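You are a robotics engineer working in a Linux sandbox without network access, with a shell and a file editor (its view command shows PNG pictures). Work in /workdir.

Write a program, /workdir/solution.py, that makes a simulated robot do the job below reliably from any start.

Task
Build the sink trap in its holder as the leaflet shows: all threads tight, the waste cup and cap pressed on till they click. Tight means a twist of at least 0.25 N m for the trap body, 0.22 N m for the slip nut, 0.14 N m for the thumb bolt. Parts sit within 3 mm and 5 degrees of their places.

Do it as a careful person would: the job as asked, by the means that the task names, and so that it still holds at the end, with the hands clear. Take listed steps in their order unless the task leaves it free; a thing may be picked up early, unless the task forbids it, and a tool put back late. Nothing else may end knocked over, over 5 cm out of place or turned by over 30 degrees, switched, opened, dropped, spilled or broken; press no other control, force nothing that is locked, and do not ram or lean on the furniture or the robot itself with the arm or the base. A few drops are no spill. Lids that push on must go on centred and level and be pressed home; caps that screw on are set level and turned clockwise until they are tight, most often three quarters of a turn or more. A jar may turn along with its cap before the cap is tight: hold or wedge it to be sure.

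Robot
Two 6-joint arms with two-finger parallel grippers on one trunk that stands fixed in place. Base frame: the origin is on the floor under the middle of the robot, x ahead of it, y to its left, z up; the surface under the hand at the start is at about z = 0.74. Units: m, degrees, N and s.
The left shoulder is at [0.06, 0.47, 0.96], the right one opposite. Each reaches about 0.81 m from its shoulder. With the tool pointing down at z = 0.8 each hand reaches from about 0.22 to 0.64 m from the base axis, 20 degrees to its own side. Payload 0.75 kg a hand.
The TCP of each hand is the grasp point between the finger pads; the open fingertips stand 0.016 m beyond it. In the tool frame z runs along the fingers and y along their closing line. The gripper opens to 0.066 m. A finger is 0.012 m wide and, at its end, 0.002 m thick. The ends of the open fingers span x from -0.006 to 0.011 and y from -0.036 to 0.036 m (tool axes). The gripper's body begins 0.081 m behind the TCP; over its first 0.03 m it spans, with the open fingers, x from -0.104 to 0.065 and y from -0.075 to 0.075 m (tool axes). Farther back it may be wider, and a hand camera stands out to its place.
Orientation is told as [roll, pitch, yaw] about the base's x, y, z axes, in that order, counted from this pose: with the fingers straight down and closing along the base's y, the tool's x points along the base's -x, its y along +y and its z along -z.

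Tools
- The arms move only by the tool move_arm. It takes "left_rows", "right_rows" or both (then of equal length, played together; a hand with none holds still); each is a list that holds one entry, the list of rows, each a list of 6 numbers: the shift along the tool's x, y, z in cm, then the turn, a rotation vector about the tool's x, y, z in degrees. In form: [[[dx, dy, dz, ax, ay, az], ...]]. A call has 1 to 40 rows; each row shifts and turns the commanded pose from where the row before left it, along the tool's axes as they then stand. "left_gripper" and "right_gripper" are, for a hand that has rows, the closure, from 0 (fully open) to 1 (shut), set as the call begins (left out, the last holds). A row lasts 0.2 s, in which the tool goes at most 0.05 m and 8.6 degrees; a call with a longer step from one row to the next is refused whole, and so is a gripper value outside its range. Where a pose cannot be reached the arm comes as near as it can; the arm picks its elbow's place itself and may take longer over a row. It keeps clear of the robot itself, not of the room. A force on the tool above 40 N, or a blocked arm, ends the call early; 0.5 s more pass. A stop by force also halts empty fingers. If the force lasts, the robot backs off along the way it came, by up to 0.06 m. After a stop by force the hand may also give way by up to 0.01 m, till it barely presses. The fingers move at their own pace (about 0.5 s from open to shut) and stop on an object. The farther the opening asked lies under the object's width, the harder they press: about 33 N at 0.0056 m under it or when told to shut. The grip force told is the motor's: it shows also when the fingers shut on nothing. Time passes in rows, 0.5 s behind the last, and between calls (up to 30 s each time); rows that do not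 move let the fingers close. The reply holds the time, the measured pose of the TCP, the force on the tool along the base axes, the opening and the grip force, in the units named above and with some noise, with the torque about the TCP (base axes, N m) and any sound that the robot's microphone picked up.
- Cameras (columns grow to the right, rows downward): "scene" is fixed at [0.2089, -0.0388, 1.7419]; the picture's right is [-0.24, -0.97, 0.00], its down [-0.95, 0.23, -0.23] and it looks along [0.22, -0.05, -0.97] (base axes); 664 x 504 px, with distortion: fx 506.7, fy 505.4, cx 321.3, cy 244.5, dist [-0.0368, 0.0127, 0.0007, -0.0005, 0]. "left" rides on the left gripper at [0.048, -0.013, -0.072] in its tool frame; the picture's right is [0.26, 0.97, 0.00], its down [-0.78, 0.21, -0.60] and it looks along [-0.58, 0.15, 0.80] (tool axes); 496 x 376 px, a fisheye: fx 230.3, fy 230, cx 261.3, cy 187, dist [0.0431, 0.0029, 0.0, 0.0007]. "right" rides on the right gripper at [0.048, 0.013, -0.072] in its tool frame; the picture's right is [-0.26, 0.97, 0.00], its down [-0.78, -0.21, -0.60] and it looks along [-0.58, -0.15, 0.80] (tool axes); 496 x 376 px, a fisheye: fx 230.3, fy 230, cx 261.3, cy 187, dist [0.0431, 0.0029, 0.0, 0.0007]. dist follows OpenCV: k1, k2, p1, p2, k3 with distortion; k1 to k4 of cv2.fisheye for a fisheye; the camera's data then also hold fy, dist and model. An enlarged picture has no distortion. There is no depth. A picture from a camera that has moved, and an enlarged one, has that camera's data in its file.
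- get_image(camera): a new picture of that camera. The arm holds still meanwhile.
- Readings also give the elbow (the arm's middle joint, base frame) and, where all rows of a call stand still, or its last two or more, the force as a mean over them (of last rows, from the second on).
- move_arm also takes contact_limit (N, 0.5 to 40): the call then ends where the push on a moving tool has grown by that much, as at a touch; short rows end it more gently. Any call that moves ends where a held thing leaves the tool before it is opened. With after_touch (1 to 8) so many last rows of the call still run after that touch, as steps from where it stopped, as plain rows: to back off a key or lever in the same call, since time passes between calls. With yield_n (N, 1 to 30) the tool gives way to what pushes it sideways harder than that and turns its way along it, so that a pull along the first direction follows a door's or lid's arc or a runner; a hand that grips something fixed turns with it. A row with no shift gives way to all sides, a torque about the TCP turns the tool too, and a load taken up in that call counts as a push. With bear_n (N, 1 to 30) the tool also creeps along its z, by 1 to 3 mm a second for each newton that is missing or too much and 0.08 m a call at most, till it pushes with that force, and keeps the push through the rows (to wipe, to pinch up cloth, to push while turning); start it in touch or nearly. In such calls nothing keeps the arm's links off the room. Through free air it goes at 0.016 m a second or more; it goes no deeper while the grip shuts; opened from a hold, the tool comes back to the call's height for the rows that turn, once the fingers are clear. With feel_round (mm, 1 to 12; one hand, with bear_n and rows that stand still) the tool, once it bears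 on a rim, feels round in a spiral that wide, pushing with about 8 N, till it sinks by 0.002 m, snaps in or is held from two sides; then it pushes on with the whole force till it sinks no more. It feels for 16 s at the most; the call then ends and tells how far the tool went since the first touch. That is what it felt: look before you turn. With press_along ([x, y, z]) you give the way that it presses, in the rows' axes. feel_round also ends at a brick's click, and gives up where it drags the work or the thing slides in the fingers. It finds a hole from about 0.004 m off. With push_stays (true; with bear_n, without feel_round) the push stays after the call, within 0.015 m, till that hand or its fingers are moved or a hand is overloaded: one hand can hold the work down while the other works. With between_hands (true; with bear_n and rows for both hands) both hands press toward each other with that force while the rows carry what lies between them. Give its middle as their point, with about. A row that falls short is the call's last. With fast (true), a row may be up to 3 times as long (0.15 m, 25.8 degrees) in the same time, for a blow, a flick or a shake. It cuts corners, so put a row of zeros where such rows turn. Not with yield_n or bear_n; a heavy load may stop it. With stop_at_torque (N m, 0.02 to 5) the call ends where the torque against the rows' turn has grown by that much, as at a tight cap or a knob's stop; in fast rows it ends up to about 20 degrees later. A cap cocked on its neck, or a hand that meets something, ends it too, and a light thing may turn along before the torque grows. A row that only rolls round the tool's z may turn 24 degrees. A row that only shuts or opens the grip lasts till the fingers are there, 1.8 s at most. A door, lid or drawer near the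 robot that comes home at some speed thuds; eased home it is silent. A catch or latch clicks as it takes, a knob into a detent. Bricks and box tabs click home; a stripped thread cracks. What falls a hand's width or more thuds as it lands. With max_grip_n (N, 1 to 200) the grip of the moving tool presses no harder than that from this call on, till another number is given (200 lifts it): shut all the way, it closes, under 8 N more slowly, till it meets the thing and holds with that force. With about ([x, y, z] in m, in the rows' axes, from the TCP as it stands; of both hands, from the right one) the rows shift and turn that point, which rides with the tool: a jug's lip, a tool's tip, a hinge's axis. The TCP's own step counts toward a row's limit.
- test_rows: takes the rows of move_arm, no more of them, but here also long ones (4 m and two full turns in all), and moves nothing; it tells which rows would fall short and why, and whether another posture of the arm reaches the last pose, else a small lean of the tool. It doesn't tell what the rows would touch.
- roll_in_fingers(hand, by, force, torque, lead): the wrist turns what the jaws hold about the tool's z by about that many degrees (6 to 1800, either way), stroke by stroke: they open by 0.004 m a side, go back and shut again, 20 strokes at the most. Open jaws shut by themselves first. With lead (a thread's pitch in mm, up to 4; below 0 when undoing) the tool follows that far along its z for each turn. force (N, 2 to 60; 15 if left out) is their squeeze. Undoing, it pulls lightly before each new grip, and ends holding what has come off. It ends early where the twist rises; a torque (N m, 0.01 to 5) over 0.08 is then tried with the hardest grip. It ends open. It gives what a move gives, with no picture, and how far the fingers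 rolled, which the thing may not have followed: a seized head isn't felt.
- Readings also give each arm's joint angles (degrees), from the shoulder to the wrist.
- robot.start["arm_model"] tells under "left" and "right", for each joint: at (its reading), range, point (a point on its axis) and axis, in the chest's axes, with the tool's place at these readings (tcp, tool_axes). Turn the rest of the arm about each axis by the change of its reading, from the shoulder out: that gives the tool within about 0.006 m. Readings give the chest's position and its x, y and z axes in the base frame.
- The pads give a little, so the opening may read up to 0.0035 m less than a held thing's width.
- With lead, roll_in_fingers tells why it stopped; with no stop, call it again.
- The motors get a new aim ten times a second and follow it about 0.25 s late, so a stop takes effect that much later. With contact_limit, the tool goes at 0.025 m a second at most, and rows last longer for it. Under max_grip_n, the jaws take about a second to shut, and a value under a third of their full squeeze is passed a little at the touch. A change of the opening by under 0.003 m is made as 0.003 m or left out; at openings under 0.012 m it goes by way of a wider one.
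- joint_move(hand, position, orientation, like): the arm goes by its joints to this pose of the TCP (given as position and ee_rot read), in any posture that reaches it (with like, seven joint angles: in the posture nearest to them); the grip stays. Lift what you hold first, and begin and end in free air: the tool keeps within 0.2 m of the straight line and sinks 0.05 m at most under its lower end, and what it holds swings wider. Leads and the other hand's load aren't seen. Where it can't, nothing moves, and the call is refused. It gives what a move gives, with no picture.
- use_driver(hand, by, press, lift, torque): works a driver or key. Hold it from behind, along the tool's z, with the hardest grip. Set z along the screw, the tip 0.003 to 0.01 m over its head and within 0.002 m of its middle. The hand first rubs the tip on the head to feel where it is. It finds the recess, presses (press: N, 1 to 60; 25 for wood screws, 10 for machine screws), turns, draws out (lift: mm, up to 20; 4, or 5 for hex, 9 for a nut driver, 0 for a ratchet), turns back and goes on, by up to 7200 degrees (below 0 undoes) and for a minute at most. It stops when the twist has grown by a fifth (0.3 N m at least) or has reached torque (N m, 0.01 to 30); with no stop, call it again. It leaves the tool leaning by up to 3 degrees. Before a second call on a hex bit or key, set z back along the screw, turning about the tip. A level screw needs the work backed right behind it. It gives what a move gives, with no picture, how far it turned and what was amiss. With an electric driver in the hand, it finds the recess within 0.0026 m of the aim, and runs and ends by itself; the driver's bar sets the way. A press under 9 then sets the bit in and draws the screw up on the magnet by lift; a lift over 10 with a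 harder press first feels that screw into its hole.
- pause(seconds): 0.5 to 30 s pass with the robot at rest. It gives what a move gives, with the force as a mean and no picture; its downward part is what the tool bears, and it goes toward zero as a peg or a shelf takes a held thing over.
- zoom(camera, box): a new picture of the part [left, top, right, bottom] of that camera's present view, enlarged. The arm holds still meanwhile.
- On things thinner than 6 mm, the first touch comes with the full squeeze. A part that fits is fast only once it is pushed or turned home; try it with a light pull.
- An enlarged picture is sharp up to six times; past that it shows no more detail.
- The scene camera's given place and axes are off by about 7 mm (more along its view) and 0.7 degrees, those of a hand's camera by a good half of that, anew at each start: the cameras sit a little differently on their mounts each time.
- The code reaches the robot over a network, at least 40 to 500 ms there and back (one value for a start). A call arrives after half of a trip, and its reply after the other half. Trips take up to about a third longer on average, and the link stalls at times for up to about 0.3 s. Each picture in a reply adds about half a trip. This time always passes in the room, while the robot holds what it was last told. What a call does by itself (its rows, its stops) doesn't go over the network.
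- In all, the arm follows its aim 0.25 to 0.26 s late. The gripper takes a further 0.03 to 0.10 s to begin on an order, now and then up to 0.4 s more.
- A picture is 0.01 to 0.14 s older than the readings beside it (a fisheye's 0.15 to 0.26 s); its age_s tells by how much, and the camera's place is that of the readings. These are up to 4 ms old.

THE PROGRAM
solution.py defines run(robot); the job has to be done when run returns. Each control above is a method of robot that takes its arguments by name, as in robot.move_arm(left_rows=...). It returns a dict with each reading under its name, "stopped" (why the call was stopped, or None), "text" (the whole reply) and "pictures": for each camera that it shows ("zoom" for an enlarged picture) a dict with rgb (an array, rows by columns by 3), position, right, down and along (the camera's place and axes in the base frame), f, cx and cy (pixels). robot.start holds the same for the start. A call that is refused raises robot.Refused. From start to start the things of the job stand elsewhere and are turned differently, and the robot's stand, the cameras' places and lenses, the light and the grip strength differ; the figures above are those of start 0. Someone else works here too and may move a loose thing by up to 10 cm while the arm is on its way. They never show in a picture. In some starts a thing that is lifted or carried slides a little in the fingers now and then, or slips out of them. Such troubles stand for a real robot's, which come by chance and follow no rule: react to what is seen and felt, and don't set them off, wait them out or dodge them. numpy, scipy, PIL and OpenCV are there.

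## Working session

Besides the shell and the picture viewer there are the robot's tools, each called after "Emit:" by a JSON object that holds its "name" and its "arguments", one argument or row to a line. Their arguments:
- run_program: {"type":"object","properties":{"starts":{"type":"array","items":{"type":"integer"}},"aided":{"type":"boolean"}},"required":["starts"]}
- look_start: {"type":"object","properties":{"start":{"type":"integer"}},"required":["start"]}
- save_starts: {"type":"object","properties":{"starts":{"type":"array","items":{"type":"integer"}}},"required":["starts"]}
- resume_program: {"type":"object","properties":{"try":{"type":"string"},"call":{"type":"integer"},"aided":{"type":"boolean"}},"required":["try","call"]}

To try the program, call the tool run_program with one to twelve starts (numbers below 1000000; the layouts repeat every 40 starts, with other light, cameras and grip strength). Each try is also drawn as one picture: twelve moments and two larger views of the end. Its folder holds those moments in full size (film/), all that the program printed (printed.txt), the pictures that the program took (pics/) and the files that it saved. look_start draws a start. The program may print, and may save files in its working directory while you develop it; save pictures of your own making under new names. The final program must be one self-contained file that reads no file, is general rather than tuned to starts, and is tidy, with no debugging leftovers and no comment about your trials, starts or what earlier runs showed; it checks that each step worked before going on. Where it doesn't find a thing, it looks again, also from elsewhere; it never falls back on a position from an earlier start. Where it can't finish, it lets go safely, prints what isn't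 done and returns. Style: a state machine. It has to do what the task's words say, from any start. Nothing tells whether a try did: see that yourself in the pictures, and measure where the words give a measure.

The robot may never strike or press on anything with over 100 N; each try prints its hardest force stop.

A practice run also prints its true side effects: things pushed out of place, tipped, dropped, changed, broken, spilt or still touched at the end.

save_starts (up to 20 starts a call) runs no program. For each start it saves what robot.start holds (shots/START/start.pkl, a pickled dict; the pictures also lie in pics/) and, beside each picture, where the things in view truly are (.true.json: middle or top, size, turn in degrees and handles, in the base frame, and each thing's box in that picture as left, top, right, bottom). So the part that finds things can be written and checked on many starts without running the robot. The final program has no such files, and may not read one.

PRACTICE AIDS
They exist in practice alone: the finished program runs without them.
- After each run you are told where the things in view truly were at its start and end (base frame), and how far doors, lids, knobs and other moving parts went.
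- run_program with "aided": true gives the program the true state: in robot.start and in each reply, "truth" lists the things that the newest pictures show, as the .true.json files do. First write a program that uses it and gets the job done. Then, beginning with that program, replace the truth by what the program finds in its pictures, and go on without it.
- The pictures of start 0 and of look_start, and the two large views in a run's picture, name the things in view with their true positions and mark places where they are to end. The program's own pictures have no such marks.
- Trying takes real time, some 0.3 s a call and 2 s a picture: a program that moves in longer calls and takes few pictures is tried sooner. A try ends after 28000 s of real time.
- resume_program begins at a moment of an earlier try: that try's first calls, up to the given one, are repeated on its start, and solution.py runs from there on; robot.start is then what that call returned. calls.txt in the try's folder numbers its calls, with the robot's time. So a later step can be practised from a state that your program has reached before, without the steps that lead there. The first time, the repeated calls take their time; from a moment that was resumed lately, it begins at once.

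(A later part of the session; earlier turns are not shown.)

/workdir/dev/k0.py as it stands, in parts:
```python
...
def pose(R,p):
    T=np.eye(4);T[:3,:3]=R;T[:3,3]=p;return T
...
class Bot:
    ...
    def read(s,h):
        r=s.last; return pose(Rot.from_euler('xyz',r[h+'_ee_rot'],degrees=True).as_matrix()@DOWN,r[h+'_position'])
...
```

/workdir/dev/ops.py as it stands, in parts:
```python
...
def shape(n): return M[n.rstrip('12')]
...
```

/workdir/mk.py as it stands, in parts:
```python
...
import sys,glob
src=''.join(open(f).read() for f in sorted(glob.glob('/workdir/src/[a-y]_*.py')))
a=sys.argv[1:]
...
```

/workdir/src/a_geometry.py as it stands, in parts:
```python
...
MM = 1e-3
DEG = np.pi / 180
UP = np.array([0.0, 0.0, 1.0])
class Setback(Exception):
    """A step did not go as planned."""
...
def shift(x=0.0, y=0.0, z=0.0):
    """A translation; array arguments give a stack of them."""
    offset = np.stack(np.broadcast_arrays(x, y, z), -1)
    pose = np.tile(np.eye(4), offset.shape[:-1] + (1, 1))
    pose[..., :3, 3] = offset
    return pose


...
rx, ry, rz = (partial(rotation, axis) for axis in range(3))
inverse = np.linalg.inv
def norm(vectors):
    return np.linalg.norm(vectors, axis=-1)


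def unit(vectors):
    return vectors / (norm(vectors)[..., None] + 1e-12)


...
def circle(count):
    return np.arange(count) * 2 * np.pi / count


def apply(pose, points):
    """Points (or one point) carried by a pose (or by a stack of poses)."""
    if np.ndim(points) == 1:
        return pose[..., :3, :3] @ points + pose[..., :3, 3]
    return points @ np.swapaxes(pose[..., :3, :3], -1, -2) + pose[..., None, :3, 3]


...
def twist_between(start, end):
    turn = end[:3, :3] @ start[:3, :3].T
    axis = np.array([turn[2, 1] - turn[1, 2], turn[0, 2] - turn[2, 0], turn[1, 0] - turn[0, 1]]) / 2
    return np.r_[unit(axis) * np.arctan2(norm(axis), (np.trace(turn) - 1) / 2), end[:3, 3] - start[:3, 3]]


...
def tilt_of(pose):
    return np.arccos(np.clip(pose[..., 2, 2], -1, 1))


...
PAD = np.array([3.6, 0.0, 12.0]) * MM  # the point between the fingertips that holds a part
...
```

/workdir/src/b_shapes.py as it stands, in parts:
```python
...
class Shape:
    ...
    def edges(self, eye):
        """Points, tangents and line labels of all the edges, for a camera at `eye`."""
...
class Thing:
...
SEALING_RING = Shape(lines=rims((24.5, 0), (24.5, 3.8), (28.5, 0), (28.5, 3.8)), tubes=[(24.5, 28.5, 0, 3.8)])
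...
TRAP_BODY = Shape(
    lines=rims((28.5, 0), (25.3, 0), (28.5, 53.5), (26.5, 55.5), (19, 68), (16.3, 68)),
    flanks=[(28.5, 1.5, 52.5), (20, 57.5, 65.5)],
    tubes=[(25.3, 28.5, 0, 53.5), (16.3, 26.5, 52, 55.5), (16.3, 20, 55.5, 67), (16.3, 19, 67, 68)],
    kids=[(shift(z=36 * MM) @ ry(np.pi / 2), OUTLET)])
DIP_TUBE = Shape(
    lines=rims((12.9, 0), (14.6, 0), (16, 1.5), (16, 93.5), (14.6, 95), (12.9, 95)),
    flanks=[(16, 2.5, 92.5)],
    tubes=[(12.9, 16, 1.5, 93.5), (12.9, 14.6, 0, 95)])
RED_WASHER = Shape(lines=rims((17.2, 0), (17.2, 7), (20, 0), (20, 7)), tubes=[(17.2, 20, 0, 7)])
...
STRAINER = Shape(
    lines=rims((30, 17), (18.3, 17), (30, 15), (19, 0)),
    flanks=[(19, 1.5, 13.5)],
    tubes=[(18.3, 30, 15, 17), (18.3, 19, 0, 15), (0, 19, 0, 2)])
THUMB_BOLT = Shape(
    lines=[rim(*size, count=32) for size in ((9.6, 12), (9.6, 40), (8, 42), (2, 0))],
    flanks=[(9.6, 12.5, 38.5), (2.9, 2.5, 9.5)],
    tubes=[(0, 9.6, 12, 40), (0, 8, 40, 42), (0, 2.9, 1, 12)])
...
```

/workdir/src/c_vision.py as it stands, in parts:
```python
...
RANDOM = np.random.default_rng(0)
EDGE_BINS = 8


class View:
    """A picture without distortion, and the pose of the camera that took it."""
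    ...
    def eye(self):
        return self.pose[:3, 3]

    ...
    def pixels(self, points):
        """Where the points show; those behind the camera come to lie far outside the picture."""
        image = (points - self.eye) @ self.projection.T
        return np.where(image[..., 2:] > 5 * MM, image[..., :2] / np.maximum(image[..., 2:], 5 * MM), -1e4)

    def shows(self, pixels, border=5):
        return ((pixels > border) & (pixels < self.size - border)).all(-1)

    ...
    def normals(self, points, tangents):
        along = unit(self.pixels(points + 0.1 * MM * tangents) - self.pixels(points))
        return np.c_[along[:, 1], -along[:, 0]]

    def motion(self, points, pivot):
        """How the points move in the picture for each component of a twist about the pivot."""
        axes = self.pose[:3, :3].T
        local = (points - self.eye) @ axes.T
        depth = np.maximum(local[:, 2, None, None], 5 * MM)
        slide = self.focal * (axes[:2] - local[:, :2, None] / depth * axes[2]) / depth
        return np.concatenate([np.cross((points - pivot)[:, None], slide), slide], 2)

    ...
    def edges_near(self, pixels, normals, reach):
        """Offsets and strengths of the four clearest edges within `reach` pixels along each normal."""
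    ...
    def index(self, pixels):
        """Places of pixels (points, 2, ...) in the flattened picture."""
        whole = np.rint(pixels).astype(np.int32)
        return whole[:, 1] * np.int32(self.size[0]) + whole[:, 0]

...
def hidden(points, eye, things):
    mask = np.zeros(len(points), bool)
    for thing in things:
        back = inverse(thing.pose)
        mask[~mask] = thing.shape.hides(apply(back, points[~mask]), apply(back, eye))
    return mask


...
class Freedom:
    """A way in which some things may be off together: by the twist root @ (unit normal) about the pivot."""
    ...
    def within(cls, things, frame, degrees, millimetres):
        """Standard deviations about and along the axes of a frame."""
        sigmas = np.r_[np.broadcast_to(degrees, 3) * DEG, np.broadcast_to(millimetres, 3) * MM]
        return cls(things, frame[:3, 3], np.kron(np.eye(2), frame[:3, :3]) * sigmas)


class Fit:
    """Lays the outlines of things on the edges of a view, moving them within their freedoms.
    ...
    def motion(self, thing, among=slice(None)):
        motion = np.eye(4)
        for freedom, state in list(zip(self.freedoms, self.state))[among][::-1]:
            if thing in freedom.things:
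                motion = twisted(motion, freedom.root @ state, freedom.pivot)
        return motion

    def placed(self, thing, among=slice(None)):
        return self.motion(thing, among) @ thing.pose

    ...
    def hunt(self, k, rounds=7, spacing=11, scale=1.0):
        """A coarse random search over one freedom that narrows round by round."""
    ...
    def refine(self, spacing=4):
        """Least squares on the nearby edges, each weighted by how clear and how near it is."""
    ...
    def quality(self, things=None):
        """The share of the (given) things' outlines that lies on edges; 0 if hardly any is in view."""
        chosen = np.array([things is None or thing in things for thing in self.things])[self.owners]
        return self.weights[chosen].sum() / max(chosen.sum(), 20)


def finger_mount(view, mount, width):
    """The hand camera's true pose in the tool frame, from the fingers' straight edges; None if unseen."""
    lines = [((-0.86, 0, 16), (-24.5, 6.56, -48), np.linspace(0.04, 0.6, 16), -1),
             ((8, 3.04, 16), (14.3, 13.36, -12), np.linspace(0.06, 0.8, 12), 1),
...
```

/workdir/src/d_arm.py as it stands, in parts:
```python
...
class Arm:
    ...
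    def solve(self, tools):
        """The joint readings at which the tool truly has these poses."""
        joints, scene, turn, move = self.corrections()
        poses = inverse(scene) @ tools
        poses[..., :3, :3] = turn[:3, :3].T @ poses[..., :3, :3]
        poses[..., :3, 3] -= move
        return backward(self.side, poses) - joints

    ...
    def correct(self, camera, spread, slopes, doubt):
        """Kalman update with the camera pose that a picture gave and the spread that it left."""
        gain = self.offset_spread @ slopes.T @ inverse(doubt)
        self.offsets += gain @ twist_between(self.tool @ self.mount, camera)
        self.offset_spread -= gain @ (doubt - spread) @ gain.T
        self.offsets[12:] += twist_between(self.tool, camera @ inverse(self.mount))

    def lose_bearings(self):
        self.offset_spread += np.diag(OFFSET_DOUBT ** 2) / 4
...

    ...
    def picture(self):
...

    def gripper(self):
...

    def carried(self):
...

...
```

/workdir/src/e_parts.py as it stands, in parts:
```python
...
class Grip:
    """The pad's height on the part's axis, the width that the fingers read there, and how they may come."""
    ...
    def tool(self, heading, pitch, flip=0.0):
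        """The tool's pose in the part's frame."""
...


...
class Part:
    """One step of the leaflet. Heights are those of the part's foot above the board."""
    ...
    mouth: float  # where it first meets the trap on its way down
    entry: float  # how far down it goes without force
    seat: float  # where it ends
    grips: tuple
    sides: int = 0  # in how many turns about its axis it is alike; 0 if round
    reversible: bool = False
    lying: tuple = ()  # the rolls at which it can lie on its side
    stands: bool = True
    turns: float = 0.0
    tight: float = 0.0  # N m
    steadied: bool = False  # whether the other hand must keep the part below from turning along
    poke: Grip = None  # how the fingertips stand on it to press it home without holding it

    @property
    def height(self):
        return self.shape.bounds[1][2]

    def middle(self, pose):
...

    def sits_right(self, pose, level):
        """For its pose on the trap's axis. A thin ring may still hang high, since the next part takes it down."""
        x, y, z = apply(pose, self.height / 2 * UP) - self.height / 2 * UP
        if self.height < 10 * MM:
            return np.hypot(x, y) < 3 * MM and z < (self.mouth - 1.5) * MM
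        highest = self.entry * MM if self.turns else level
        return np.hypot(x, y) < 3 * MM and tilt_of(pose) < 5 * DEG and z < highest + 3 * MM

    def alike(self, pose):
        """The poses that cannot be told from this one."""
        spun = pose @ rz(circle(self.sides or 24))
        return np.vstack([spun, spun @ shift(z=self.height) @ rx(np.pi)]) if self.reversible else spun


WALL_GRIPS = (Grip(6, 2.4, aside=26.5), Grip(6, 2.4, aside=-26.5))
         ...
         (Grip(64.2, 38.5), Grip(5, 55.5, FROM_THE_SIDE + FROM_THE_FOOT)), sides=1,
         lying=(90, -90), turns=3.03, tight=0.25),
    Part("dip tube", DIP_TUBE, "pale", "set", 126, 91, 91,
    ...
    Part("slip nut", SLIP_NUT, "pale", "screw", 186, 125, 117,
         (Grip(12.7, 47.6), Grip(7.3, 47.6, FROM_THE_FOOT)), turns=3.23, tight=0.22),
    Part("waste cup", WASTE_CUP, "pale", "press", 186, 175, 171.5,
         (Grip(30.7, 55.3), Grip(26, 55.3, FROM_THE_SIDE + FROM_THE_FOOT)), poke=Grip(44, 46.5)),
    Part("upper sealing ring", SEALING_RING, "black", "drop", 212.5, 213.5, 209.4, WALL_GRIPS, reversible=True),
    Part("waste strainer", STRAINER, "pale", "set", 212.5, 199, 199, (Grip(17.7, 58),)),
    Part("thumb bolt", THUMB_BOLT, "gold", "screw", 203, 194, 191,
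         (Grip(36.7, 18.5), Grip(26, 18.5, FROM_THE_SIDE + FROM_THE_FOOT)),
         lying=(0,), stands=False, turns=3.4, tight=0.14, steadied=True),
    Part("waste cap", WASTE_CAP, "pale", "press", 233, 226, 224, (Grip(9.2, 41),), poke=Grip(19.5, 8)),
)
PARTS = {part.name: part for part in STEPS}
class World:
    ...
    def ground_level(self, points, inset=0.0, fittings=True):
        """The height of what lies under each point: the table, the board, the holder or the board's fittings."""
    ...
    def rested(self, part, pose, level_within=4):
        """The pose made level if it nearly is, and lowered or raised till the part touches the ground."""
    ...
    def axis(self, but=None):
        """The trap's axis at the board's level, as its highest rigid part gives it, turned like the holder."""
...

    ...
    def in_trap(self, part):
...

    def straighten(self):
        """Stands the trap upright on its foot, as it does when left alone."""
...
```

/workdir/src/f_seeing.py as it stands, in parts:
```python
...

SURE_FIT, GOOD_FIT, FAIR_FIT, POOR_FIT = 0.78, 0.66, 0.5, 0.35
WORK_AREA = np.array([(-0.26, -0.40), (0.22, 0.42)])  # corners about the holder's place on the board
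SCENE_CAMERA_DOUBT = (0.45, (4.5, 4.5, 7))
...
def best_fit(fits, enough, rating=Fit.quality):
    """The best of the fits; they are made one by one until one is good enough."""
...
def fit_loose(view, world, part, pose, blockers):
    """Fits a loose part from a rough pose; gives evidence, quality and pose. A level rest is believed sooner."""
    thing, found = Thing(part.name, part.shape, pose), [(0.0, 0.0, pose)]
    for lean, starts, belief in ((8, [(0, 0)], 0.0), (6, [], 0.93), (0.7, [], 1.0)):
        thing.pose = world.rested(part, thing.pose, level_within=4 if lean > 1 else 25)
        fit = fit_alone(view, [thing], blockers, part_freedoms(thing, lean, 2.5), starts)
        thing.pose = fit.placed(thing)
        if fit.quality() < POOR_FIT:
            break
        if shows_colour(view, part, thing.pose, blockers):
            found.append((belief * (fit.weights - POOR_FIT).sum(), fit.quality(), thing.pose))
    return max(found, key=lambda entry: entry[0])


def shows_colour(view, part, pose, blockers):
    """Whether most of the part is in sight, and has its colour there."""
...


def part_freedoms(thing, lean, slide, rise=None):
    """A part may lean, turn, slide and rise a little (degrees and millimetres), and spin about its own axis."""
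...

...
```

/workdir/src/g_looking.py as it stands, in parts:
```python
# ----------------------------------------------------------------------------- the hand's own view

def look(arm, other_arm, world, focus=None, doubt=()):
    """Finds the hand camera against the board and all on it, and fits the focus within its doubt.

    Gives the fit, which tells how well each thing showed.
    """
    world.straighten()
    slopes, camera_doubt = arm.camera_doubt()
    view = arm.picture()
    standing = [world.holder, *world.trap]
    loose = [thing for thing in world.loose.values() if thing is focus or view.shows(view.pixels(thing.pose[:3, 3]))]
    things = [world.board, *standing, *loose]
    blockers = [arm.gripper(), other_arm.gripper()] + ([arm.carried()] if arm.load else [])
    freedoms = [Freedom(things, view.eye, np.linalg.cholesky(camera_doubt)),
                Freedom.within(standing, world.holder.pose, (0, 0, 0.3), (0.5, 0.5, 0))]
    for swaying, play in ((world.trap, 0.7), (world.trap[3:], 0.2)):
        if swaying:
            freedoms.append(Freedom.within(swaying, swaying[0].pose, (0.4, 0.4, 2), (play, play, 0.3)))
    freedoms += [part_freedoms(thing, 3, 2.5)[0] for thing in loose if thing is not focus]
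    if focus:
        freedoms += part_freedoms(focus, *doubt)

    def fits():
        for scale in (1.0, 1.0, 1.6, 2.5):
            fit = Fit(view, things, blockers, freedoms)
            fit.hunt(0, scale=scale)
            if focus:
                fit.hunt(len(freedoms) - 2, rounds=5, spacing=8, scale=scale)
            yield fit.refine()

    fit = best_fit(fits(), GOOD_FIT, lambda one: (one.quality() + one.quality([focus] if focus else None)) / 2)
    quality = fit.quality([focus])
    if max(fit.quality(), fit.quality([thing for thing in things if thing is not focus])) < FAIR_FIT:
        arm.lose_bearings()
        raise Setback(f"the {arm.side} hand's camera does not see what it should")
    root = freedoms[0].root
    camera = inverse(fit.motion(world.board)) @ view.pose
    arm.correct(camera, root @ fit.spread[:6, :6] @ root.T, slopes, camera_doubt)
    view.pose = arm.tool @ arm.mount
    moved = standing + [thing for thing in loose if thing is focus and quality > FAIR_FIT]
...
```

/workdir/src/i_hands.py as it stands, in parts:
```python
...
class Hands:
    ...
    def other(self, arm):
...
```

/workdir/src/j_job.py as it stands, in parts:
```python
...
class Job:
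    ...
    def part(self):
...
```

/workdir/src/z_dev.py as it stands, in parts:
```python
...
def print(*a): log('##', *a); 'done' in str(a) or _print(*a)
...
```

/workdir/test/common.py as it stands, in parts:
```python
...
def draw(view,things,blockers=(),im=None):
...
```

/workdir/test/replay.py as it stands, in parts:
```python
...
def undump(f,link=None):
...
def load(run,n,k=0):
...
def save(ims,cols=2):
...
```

```bash
cd /workdir; cat > test/calib.py <<'E'
exec(open('/workdir/test/replay.py').read())
import collections
acc=collections.defaultdict(list)
runs=sys.argv[1:]
for run in runs:
    ns=sorted(int(os.path.basename(f)[:3]) for f in glob.glob(f'/workdir/runs/{run}/L/[0-9][0-9][0-9].pkl'))
    for n in ns[::2]:
        try: arm,other,world,focus,doubt=load(run,n)
        except Exception as e: continue
        if len(world.trap)<1 or (focus and focus not in world.trap): continue
        for t in world.trap:
            p=PARTS[t.name]
            if p.joining=='press' or (p.turns and t is not world.trap[-1]): world.levels[t.name]=p.seat*MM
        try: fit=look(arm,other,world)
        except Setback: continue
        v=fit.view; blockers=[arm.gripper(),other.gripper(),world.holder]+([arm.carried()] if arm.load else [])
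        for t in world.trap:
            if abs(world.levels[t.name]-PARTS[t.name].seat*MM)>1e-3: continue
            P,T,Lb=t.shape.edges(apply(inverse(t.pose),v.eye)); out=unit(P*(1,1,0))
            P=apply(t.pose,P); T=T@t.pose[:3,:3].T; out=out@t.pose[:3,:3].T
            k=v.shows(v.pixels(P))&~hidden(P,v.eye,world.trap+blockers)
            if k.sum()<5: continue
            P,T,Lb,out=P[k],T[k],Lb[k],out[k]
            px=v.pixels(P); nr=v.normals(P,T); off,st=v.edges_near(px,nr,3)
            clear=np.maximum(st-v.grain,0)/(st+3)*np.exp(-(off/2.0)**2/2); b=clear.argmax(1); o=off[np.arange(len(b)),b]; w=clear.max(1)
            dr=((v.pixels(P+out*MM)-px)*nr).sum(1); dz=((v.pixels(P+UP*MM)-px)*nr).sum(1)
            Lb=np.where((Lb>=20)&(Lb<40),20+(Lb-21)//2,Lb)
            for l in np.unique(Lb): acc[t.name,l].append(np.c_[dr,dz,o,w][Lb==l])
for (name,l),rows in sorted(acc.items(),key=lambda e:(list(PARTS).index(e[0][0]),e[0][1])):
    if l>=40: continue
    R=np.vstack(rows); A,o,w=R[:,:2],R[:,2],R[:,3]; x=np.zeros(2)
    if len(R)<100: continue
    for _ in range(8):
        ww=w*np.exp(-((o-A@x)/0.8)**2/2); x=np.linalg.solve((A.T*ww)@A+20*np.eye(2),(A.T*ww)@o)
    s=PARTS[name].shape
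    what=f'flank{s.flanks[l-20]*1e3}' if l>=20 else f'rim {np.hypot(*s.points[s.labels==l][:,:2].T).mean()*1e3:.1f} z{s.points[s.labels==l][0,2]*1e3:.1f}'
    print(f'{name[-12:]:12} {what:28} n{len(R):5} clear{w.mean():.2f} in{ww.mean():.2f} dr{x[0]:+.2f} dz{x[1]:+.2f}')
E
time python3 test/calib.py 033_start0 033_start2 033_start4 033_start26
```

```text
sediment cup rim 21.0 z56.0               n  748 clear0.83 in0.74 dr-0.11 dz+0.02
sediment cup rim 22.7 z56.0               n  747 clear0.78 in0.65 dr+0.08 dz+0.09
sediment cup rim 28.0 z22.2               n 2894 clear0.76 in0.52 dr+0.19 dz+0.24
sediment cup rim 28.0 z44.0               n 1186 clear0.72 in0.52 dr+0.06 dz-0.02
sediment cup rim 24.4 z0.0                n  173 clear0.46 in0.28 dr+0.04 dz+0.01
sediment cup flank[28.35 23.   42.5 ]     n 2300 clear0.84 in0.68 dr+0.04 dz+0.01
sealing ring rim 24.5 z3.8                n  303 clear0.77 in0.60 dr-0.03 dz+0.22
sealing ring rim 28.5 z0.0                n 2481 clear0.80 in0.59 dr+0.03 dz+0.11
sealing ring rim 28.5 z3.8                n 2569 clear0.77 in0.62 dr-0.03 dz+0.30
trap body    rim 28.5 z0.0                n 1775 clear0.84 in0.72 dr-0.02 dz+0.18
trap body    rim 28.5 z53.5               n 4800 clear0.61 in0.50 dr+0.02 dz-1.18
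trap body    rim 26.5 z55.5               n 4639 clear0.70 in0.59 dr-0.15 dz-0.32
trap body    rim 19.0 z68.0               n  999 clear0.73 in0.52 dr-0.04 dz+0.06
trap body    rim 16.3 z68.0               n  956 clear0.79 in0.59 dr+0.19 dz+0.08
trap body    flank[28.5  1.5 52.5]        n 5144 clear0.78 in0.73 dr+0.03 dz-0.01
trap body    flank[20.  57.5 65.5]        n  289 clear0.66 in0.47 dr+0.03 dz+0.00
dip tube     rim 16.0 z93.5               n 1679 clear0.43 in0.27 dr-0.24 dz-0.13
dip tube     rim 14.6 z95.0               n 1972 clear0.72 in0.56 dr-0.02 dz+0.10
dip tube     rim 12.9 z95.0               n 1726 clear0.82 in0.69 dr-0.04 dz+0.26
dip tube     flank[16.   2.5 92.5]        n 5142 clear0.70 in0.58 dr-0.11 dz-0.05
red washer   rim 17.2 z7.0                n  375 clear0.77 in0.64 dr+0.10 dz+0.11
red washer   rim 20.0 z0.0                n  312 clear0.86 in0.75 dr-0.03 dz+0.24
red washer   rim 20.0 z7.0                n  424 clear0.59 in0.48 dr-0.01 dz+0.07
slip nut     rim 24.1 z0.0                n 2200 clear0.76 in0.67 dr-0.06 dz+0.06
slip nut     rim 24.1 z20.0               n 3380 clear0.64 in0.54 dr-0.11 dz+0.17
slip nut     rim 16.1 z20.0               n 2548 clear0.80 in0.70 dr+0.23 dz+0.15
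slip nut     flank[24.45  1.5  18.5 ]     n 1508 clear0.73 in0.55 dr+0.02 dz+0.02
waste cup    rim 19.8 z0.0                n 1394 clear0.57 in0.48 dr+0.07 dz-0.19
waste cup    rim 28.5 z15.2               n 1801 clear0.57 in0.47 dr-0.01 dz-0.17
waste cup    rim 28.5 z38.0               n 1705 clear0.81 in0.67 dr+0.01 dz+0.03
waste cup    rim 22.6 z41.0               n 2332 clear0.37 in0.22 dr+0.21 dz-0.09
waste cup    rim 20.5 z41.0               n 2304 clear0.42 in0.24 dr+0.18 dz-0.19
waste cup    flank[28.5 15.5 36.5]        n 1442 clear0.71 in0.57 dr-0.03 dz-0.03
sealing ring rim 24.5 z0.0                n  110 clear0.64 in0.39 dr-0.05 dz+0.13
sealing ring rim 24.5 z3.8                n  481 clear0.54 in0.32 dr-0.55 dz-0.40
sealing ring rim 28.5 z0.0                n 1401 clear0.85 in0.72 dr+0.09 dz+0.27
sealing ring rim 28.5 z3.8                n 1043 clear0.64 in0.47 dr+0.40 dz-0.08
ste strainer rim 30.0 z17.0               n 2555 clear0.67 in0.50 dr-0.10 dz+0.15
ste strainer rim 18.3 z17.0               n 2399 clear0.74 in0.55 dr-0.23 dz+0.19
ste strainer rim 30.0 z15.0               n 1345 clear0.67 in0.45 dr-0.04 dz-0.38
thumb bolt   rim 9.6 z40.0                n  218 clear0.56 in0.33 dr-0.18 dz+0.21
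thumb bolt   rim 8.0 z42.0                n  320 clear0.70 in0.47 dr+0.25 dz-0.05
thumb bolt   flank[ 9.6 12.5 38.5]        n  280 clear0.63 in0.48 dr+0.05 dz-0.00
real	0m59.678s
user	0m56.849s
sys	0m0.879s
```

```bash
cd /workdir; cp -r src old/src_033; python3 - <<'E'
import re
def sub(f,a,b,n=1):
    p='/workdir/src/'+f; s=open(p).read(); assert s.count(a)>=1,(f,a); 
    if n==1: assert s.count(a)==1,(f,a,s.count(a))
    open(p,'w').write(s.replace(a,b))
# shapes
sub('b_shapes.py','''(28.5, 53.5), (26.5, 55.5), (19, 68), (16.3, 68)),
    flanks=[(28.5, 1.5, 52.5), (20, 57.5, 65.5)],
    tubes=[(25.3, 28.5, 0, 53.5), (16.3, 26.5, 52, 55.5), (16.3, 20, 55.5, 67), (16.3, 19, 67, 68)],''',
'''(28.5, 52.1), (26.4, 55.1), (19, 68), (16.4, 68)),
    flanks=[(28.5, 1.5, 51), (20, 57.5, 65.5)],
    tubes=[(25.3, 28.5, 0, 52.1), (16.4, 26.4, 52, 55.1), (16.4, 20, 55, 67), (16.4, 19, 67, 68)],''')
sub('b_shapes.py','''(16, 1.5), (16, 93.5), (14.6, 95), (12.9, 95)),
    flanks=[(16, 2.5, 92.5)],
    tubes=[(12.9, 16, 1.5, 93.5), (12.9, 14.6, 0, 95)])''','''(15.85, 1.5), (15.85, 93.5), (14.6, 95), (12.9, 95)),
    flanks=[(15.85, 2.5, 92.5)],
    tubes=[(12.9, 15.85, 1.5, 93.5), (12.9, 14.6, 0, 95)])''')
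# parts
sub('e_parts.py','''    turns: float = 0.0
''','''    most_tilt: float = 7.0  # that it may seem to have in the trap
    turns: float = 0.0
''')
sub('e_parts.py','''    def sits_right(self, pose, level):
        """For its pose on the trap's axis. A thin ring may still hang high, since the next part takes it down."""
        x, y, z = apply(pose, self.height / 2 * UP) - self.height / 2 * UP
        if self.height < 10 * MM:
            return np.hypot(x, y) < 3 * MM and z < (self.mouth - 1.5) * MM
        highest = self.entry * MM if self.turns else level
        return np.hypot(x, y) < 3 * MM and tilt_of(pose) < 5 * DEG and z < highest + 3 * MM
''','''    def sits_right(self, pose, level):
        """For its pose on the trap's axis. A thin ring may hang on its way, since the next part takes it down."""
        x, y, z = apply(pose, self.height * UP) - self.height * UP
        highest = max(level + 2.5 * MM, (self.mouth - 2) * MM if self.height < 10 * MM else 0)
        return np.hypot(x, y) < 3 * MM and tilt_of(pose) < self.most_tilt * DEG and z < highest

    def rivals(self, pose):
        """Nearby poses that a fit may have missed: spun if the part is not round, leaning if it is flat."""
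        if self.sides:
            steps = np.arange(1, 7 if self.sides > 1 else 4) * 7 * DEG
            return pose @ rz(np.c_[steps, -steps].ravel())
        ways = circle(6 if self.height < 18 * MM else 0)
        return self.middle(pose) @ rz(ways) @ ry(4 * DEG) @ rz(-ways) @ shift(z=-self.height / 2)
''')
sub('e_parts.py','lying=(90, -90), turns=3.03','lying=(77, -77), turns=3.01')
sub('e_parts.py','''    Part("upper sealing ring", SEALING_RING, "black", "drop", 212.5, 213.5, 209.4, WALL_GRIPS, reversible=True),
    Part("waste strainer", STRAINER, "pale", "set", 212.5, 199, 199, (Grip(17.7, 58),)),
    Part("thumb bolt", THUMB_BOLT, "gold", "screw", 203, 194, 191,''','''    Part("upper sealing ring", SEALING_RING, "black", "drop", 212.5, 213.5, 209.4, WALL_GRIPS,
         reversible=True, most_tilt=1.8),
    Part("waste strainer", STRAINER, "pale", "set", 212.5, 199, 199, (Grip(17.7, 58),), most_tilt=1.8),
    Part("thumb bolt", THUMB_BOLT, "gold", "screw", 203, 194, 189.2,''')
sub('e_parts.py','turns=3.4, tight=0.14','turns=4.75, tight=0.14')
sub('e_parts.py','turns=3.23, tight=0.22','turns=3.05, tight=0.22')
sub('e_parts.py','"press", 233, 226, 224,','"press", 231, 224, 222,')
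# vision
sub('c_vision.py','''        return self.weights[chosen].sum() / max(chosen.sum(), 20)
''','''        return self.weights[chosen].sum() / max(chosen.sum(), 20)

    def evidence(self):
        """How much more of the outlines lies on edges than would by chance."""
        return (self.weights - POOR_FIT).sum()
''')
sub('c_vision.py','''EDGE_BINS = 8
''','''EDGE_BINS = 8
SURE_FIT, GOOD_FIT, FAIR_FIT, POOR_FIT = 0.78, 0.66, 0.5, 0.35
''')
sub('f_seeing.py','''SURE_FIT, GOOD_FIT, FAIR_FIT, POOR_FIT = 0.78, 0.66, 0.5, 0.35
''','')
sub('f_seeing.py','''    for lean, starts, belief in ((8, [(0, 0)], 0.0), (6, [], 0.93), (0.7, [], 1.0)):
        thing.pose = world.rested(part, thing.pose, level_within=4 if lean > 1 else 25)
''','''    for lean, starts, belief in ((8, [(0, 0)], 0.0), (6, [], 0.93), (0.7, [], 1.0)):
        thing.pose = world.rested(part, thing.pose, level_within=4 if lean > 1 else 35)
''')
sub('f_seeing.py','''        if shows_colour(view, part, thing.pose, blockers):
            found.append((belief * (fit.weights - POOR_FIT).sum(), fit.quality(), thing.pose))
''','''        if lean > 1 and np.ptp(world.ground_level(apply(thing.pose, part.shape.skin))) < MM:
            belief *= 0.8
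        if shows_colour(view, part, thing.pose, blockers):
            found.append((belief * fit.evidence(), fit.quality(), thing.pose))
''')
sub('f_seeing.py','''gives evidence, quality and pose. A level rest is believed sooner."""''','''gives evidence, quality and pose.

    A level rest is believed sooner than a leaning one, above all where there is no step to lean on.
    """''')
open('/workdir/src/g_looking.py','w').write('''

# ----------------------------------------------------------------------------- the hand's own view

def look(view, arm, other_arm, world, focus=None, doubt=()):
    """Finds the hand camera against the board and all on it, and fits the focus within its doubt.

    Gives the fit, which tells how well each thing showed.
    """
    world.straighten()
    slopes, camera_doubt = arm.camera_doubt()
    standing = [world.holder, *world.trap]
    loose = [thing for thing in world.loose.values() if thing is focus or view.shows(view.pixels(thing.pose[:3, 3]))]
    things = [world.board, *standing, *loose]
    blockers = [arm.gripper(), other_arm.gripper()] + ([arm.carried()] if arm.load else [])
    freedoms = [Freedom(things, view.eye, np.linalg.cholesky(camera_doubt)),
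                Freedom.within(standing, world.holder.pose, (0, 0, 0.3), (0.5, 0.5, 0))]
    for swaying, play in ((world.trap, 0.7), (world.trap[3:], 0.2)):
        if swaying:
            freedoms.append(Freedom.within(swaying, swaying[0].pose, (0.4, 0.4, 2), (play, play, 0.3)))
    freedoms += [part_freedoms(thing, 3, 2.5)[0] for thing in loose if thing is not focus]
    if focus:
        freedoms += part_freedoms(focus, *doubt)

    def fits():
        for scale in (1.0, 1.0, 1.6, 2.5):
            fit = Fit(view, things, blockers, freedoms)
            fit.hunt(0, scale=scale)
            if focus:
                fit.hunt(len(freedoms) - 2, rounds=5, spacing=8, scale=scale)
            yield fit.refine()

    fit = best_fit(fits(), GOOD_FIT, lambda one: (one.quality() + one.quality([focus] if focus else None)) / 2)
    if max(fit.quality(), fit.quality([thing for thing in things if thing is not focus])) < FAIR_FIT:
        if len(fit.owners) < 60 and not focus:
            return fit
        arm.lose_bearings()
        raise Setback(f"the {arm.side} hand's camera does not see what it should")
    root = freedoms[0].root
    camera = inverse(fit.motion(world.board)) @ view.pose
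    arm.correct(camera, root @ fit.spread[:6, :6] @ root.T, slopes, camera_doubt)
    view.pose = arm.tool @ arm.mount
    found = [focus] if fit.quality([focus]) > FAIR_FIT else []
    for thing, pose in [(thing, fit.placed(thing, slice(1, None))) for thing in standing + found]:
        thing.pose = pose
    for thing in found:
        thing.pose = best_rival(view, thing, blockers + [other for other in standing + loose if other is not thing])
    arm.has_bearings = True
    return fit


def best_rival(view, thing, blockers):
    """The thing's pose, or a rival of it that fits clearly better."""
    guesses = [Thing(thing.name, thing.shape, pose) for pose in (thing.pose, *PARTS[thing.name].rivals(thing.pose))]
    fits = [Fit(view, [guess], blockers, part_freedoms(guess, 1, 0.7)).refine() for guess in guesses]
    best = np.argmax([fit.evidence() - 0.5 * k - 3 * (k > 0) for k, fit in enumerate(fits)])
    return fits[best].placed(guesses[best]) if best else thing.pose


def fit_load(view, arm, world):
    """Finds how the part sits in the fingers, in which it may have slid or swung. Gives the fit's quality."""
    carried, blockers = arm.carried(), [arm.gripper(), *world.trap]
    spin = part_freedoms(carried, 0, 0)[1]

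    def fits():
        for scale in (1, 2, 2, 4, 4):
            play = Freedom.within([carried], arm.tool @ shift(*PAD), (2, 4 * scale, 2), (1.5 * scale, 1, 1.5 * scale))
            fit = Fit(view, [carried], blockers, [play, spin])
            fit.hunt(0, rounds=4 + scale, spacing=7)
            yield fit.refine()

    def rating(fit):
        return fit.quality() - 0.005 * norm((fit.placed(carried) - carried.pose)[:3, 3]) / MM

    fit = best_fit(fits(), SURE_FIT, rating)
    if fit.quality() > FAIR_FIT:
        arm.load.pose = inverse(arm.tool) @ fit.placed(carried)
    return fit.quality()
''')
E
tail -c 100 src/f_seeing.py | xxd | tail -2; head -c 50 src/h_planning.py | xxd | head -2
cat >> test/replay.py <<'E'
def relook(run,n,k=0):
    arm,other,world,focus,doubt=load(run,n,k)
    for t in world.trap:
        if t.name=='waste cup': world.levels[t.name]=.1715
    return look(arm.picture(),arm,other,world,focus,doubt),arm,other,world,focus
E
cat > /tmp/v.py <<'E'
exec(open('/workdir/test/replay.py').read())
np.set_printoptions(precision=1,sign=' ')
for s,ns in ((4,(74,75,76,77,78)),(2,(78,84)),(26,(80,86)),(7,(78,86,87)),(0,(79,80,86))):
  for n in ns:
    t0=time.time(); fit,arm,other,world,focus=relook(f'033_start{s}',n); cup=world.in_trap(PARTS['waste cup'])
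    print(s,n,f'{focus.name[-8:]} q{fit.quality([focus]):.2f} {apply(inverse(cup.pose),focus.pose[:3,3])*1e3} tilt {tilt_of(focus.pose)/DEG:.1f} rel {tilt_of(inverse(cup.pose)@focus.pose)/DEG:.1f} {time.time()-t0:.1f}s')
ims=[]
for n,k in ((16,1),(17,0),(18,0)):
    arm,other,world,focus,doubt=load('033_start14',17)
    f=sorted(glob.glob(f'/workdir/runs/033_start14/L/{n:03d}_*.png'))[k]; foc,c=undump(f[:-3]+'cam'); v=View(cv2.imread(f)[...,::-1],foc,c,arm.tool@arm.mount)
    p=arm.load.pose; q=fit_load(v,arm,world); d=twist_between(p,arm.load.pose); print(n,q,d[:3]/DEG,d[3:]*1e3)
    ims.append(draw(v,[arm.carried()],[arm.gripper()]))
save(ims,3)
E
python3 /tmp/v.py
```

```text
4 74 ing ring q0.85 [-1.1 -0.1 39. ] tilt 2.8 rel 2.4 0.9s
4 75 ing ring q0.84 [-1.   0.2 38.8] tilt 3.4 rel 3.0 0.9s
4 76 ing ring q0.82 [-1.   0.1 39.1] tilt 3.7 rel 3.4 0.5s
4 77 ing ring q0.85 [-0.8 -1.2 39.6] tilt 3.4 rel 3.3 0.6s
4 78 ing ring q0.84 [-1.2 -1.2 40.2] tilt 3.0 rel 3.1 0.7s
2 78 ing ring q0.84 [  0.3   0.5  37.1] tilt 1.6 rel 1.6 0.5s
2 84 strainer q0.72 [-0.   0.1 27.7] tilt 0.4 rel 0.3 0.6s
26 80 ing ring q0.68 [-0.8  1.  39.7] tilt 3.1 rel 3.1 0.9s
26 86 strainer q0.69 [-0.4  0.  29. ] tilt 2.4 rel 2.4 0.6s
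7 78 ing ring q0.73 [ 0.9 -0.7 38.3] tilt 4.9 rel 4.7 0.6s
7 86 strainer q0.82 [-0.1 -0.4 29.9] tilt 3.5 rel 3.4 0.5s
7 87 strainer q0.86 [-0.5 -0.7 29.9] tilt 4.1 rel 3.7 0.5s
0 79 ing ring q0.70 [-0.2  1.6 38.1] tilt 2.5 rel 2.4 0.4s
0 80 ing ring q0.71 [  0.6   2.3  38.1] tilt 4.3 rel 4.6 0.7s
0 86 strainer q0.80 [ 0.6 -0.2 27.2] tilt 0.1 rel 0.3 0.6s
16 0.6741519008442095 [ 1.1 -0.4  0.8] [-1.9  0.1 -0.1]
17 0.664868413534147 [ 1.6 -3.7  1. ] [-4.1  0.2  3.7]
18 0.6764941261285761 [ 1.5 -3.8  1.3] [-4.1  0.4  3.6]bash: xxd: command not found
bash: xxd: command not found
```

View /tmp/m.png

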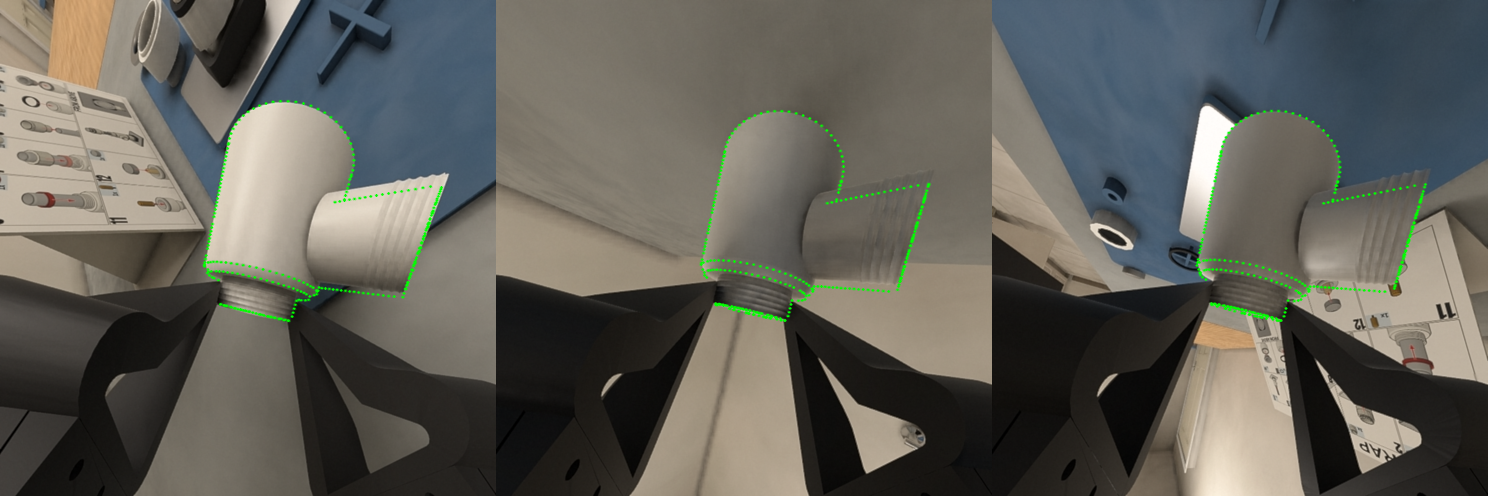

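```bash
cd /workdir; ls; wc -l src/*; cat mk.py
```

```text
T.pkl
build.py
dev
last.sh
mk.py
mont.py
old
pics
runs
shots
solution.py
src
start0
tab.py
tab2.py
test
   190 src/a_geometry.py
   240 src/b_shapes.py
   285 src/c_vision.py
   286 src/d_arm.py
   183 src/e_parts.py
   258 src/f_seeing.py
    78 src/g_looking.py
   242 src/h_planning.py
   291 src/i_hands.py
   226 src/j_job.py
   122 src/z_dev.py
  2401 total
"""python3 mk.py final | python3 mk.py [stop_after=99] [minutes=75] [resume pickle]"""
import sys,glob
src=''.join(open(f).read() for f in sorted(glob.glob('/workdir/src/[a-y]_*.py')))
a=sys.argv[1:]
if a[:1]!=['final']:
    a+=['99','75',''][len(a):]
    src+=f'\n\nSTOP_AFTER, MINUTES, RESUME = {a[0]}, {a[1]}, {a[2]!r}\n'+open('/workdir/src/z_dev.py').read()
open('/workdir/solution.py','w').write(src)
compile(src,'solution.py','exec')
```

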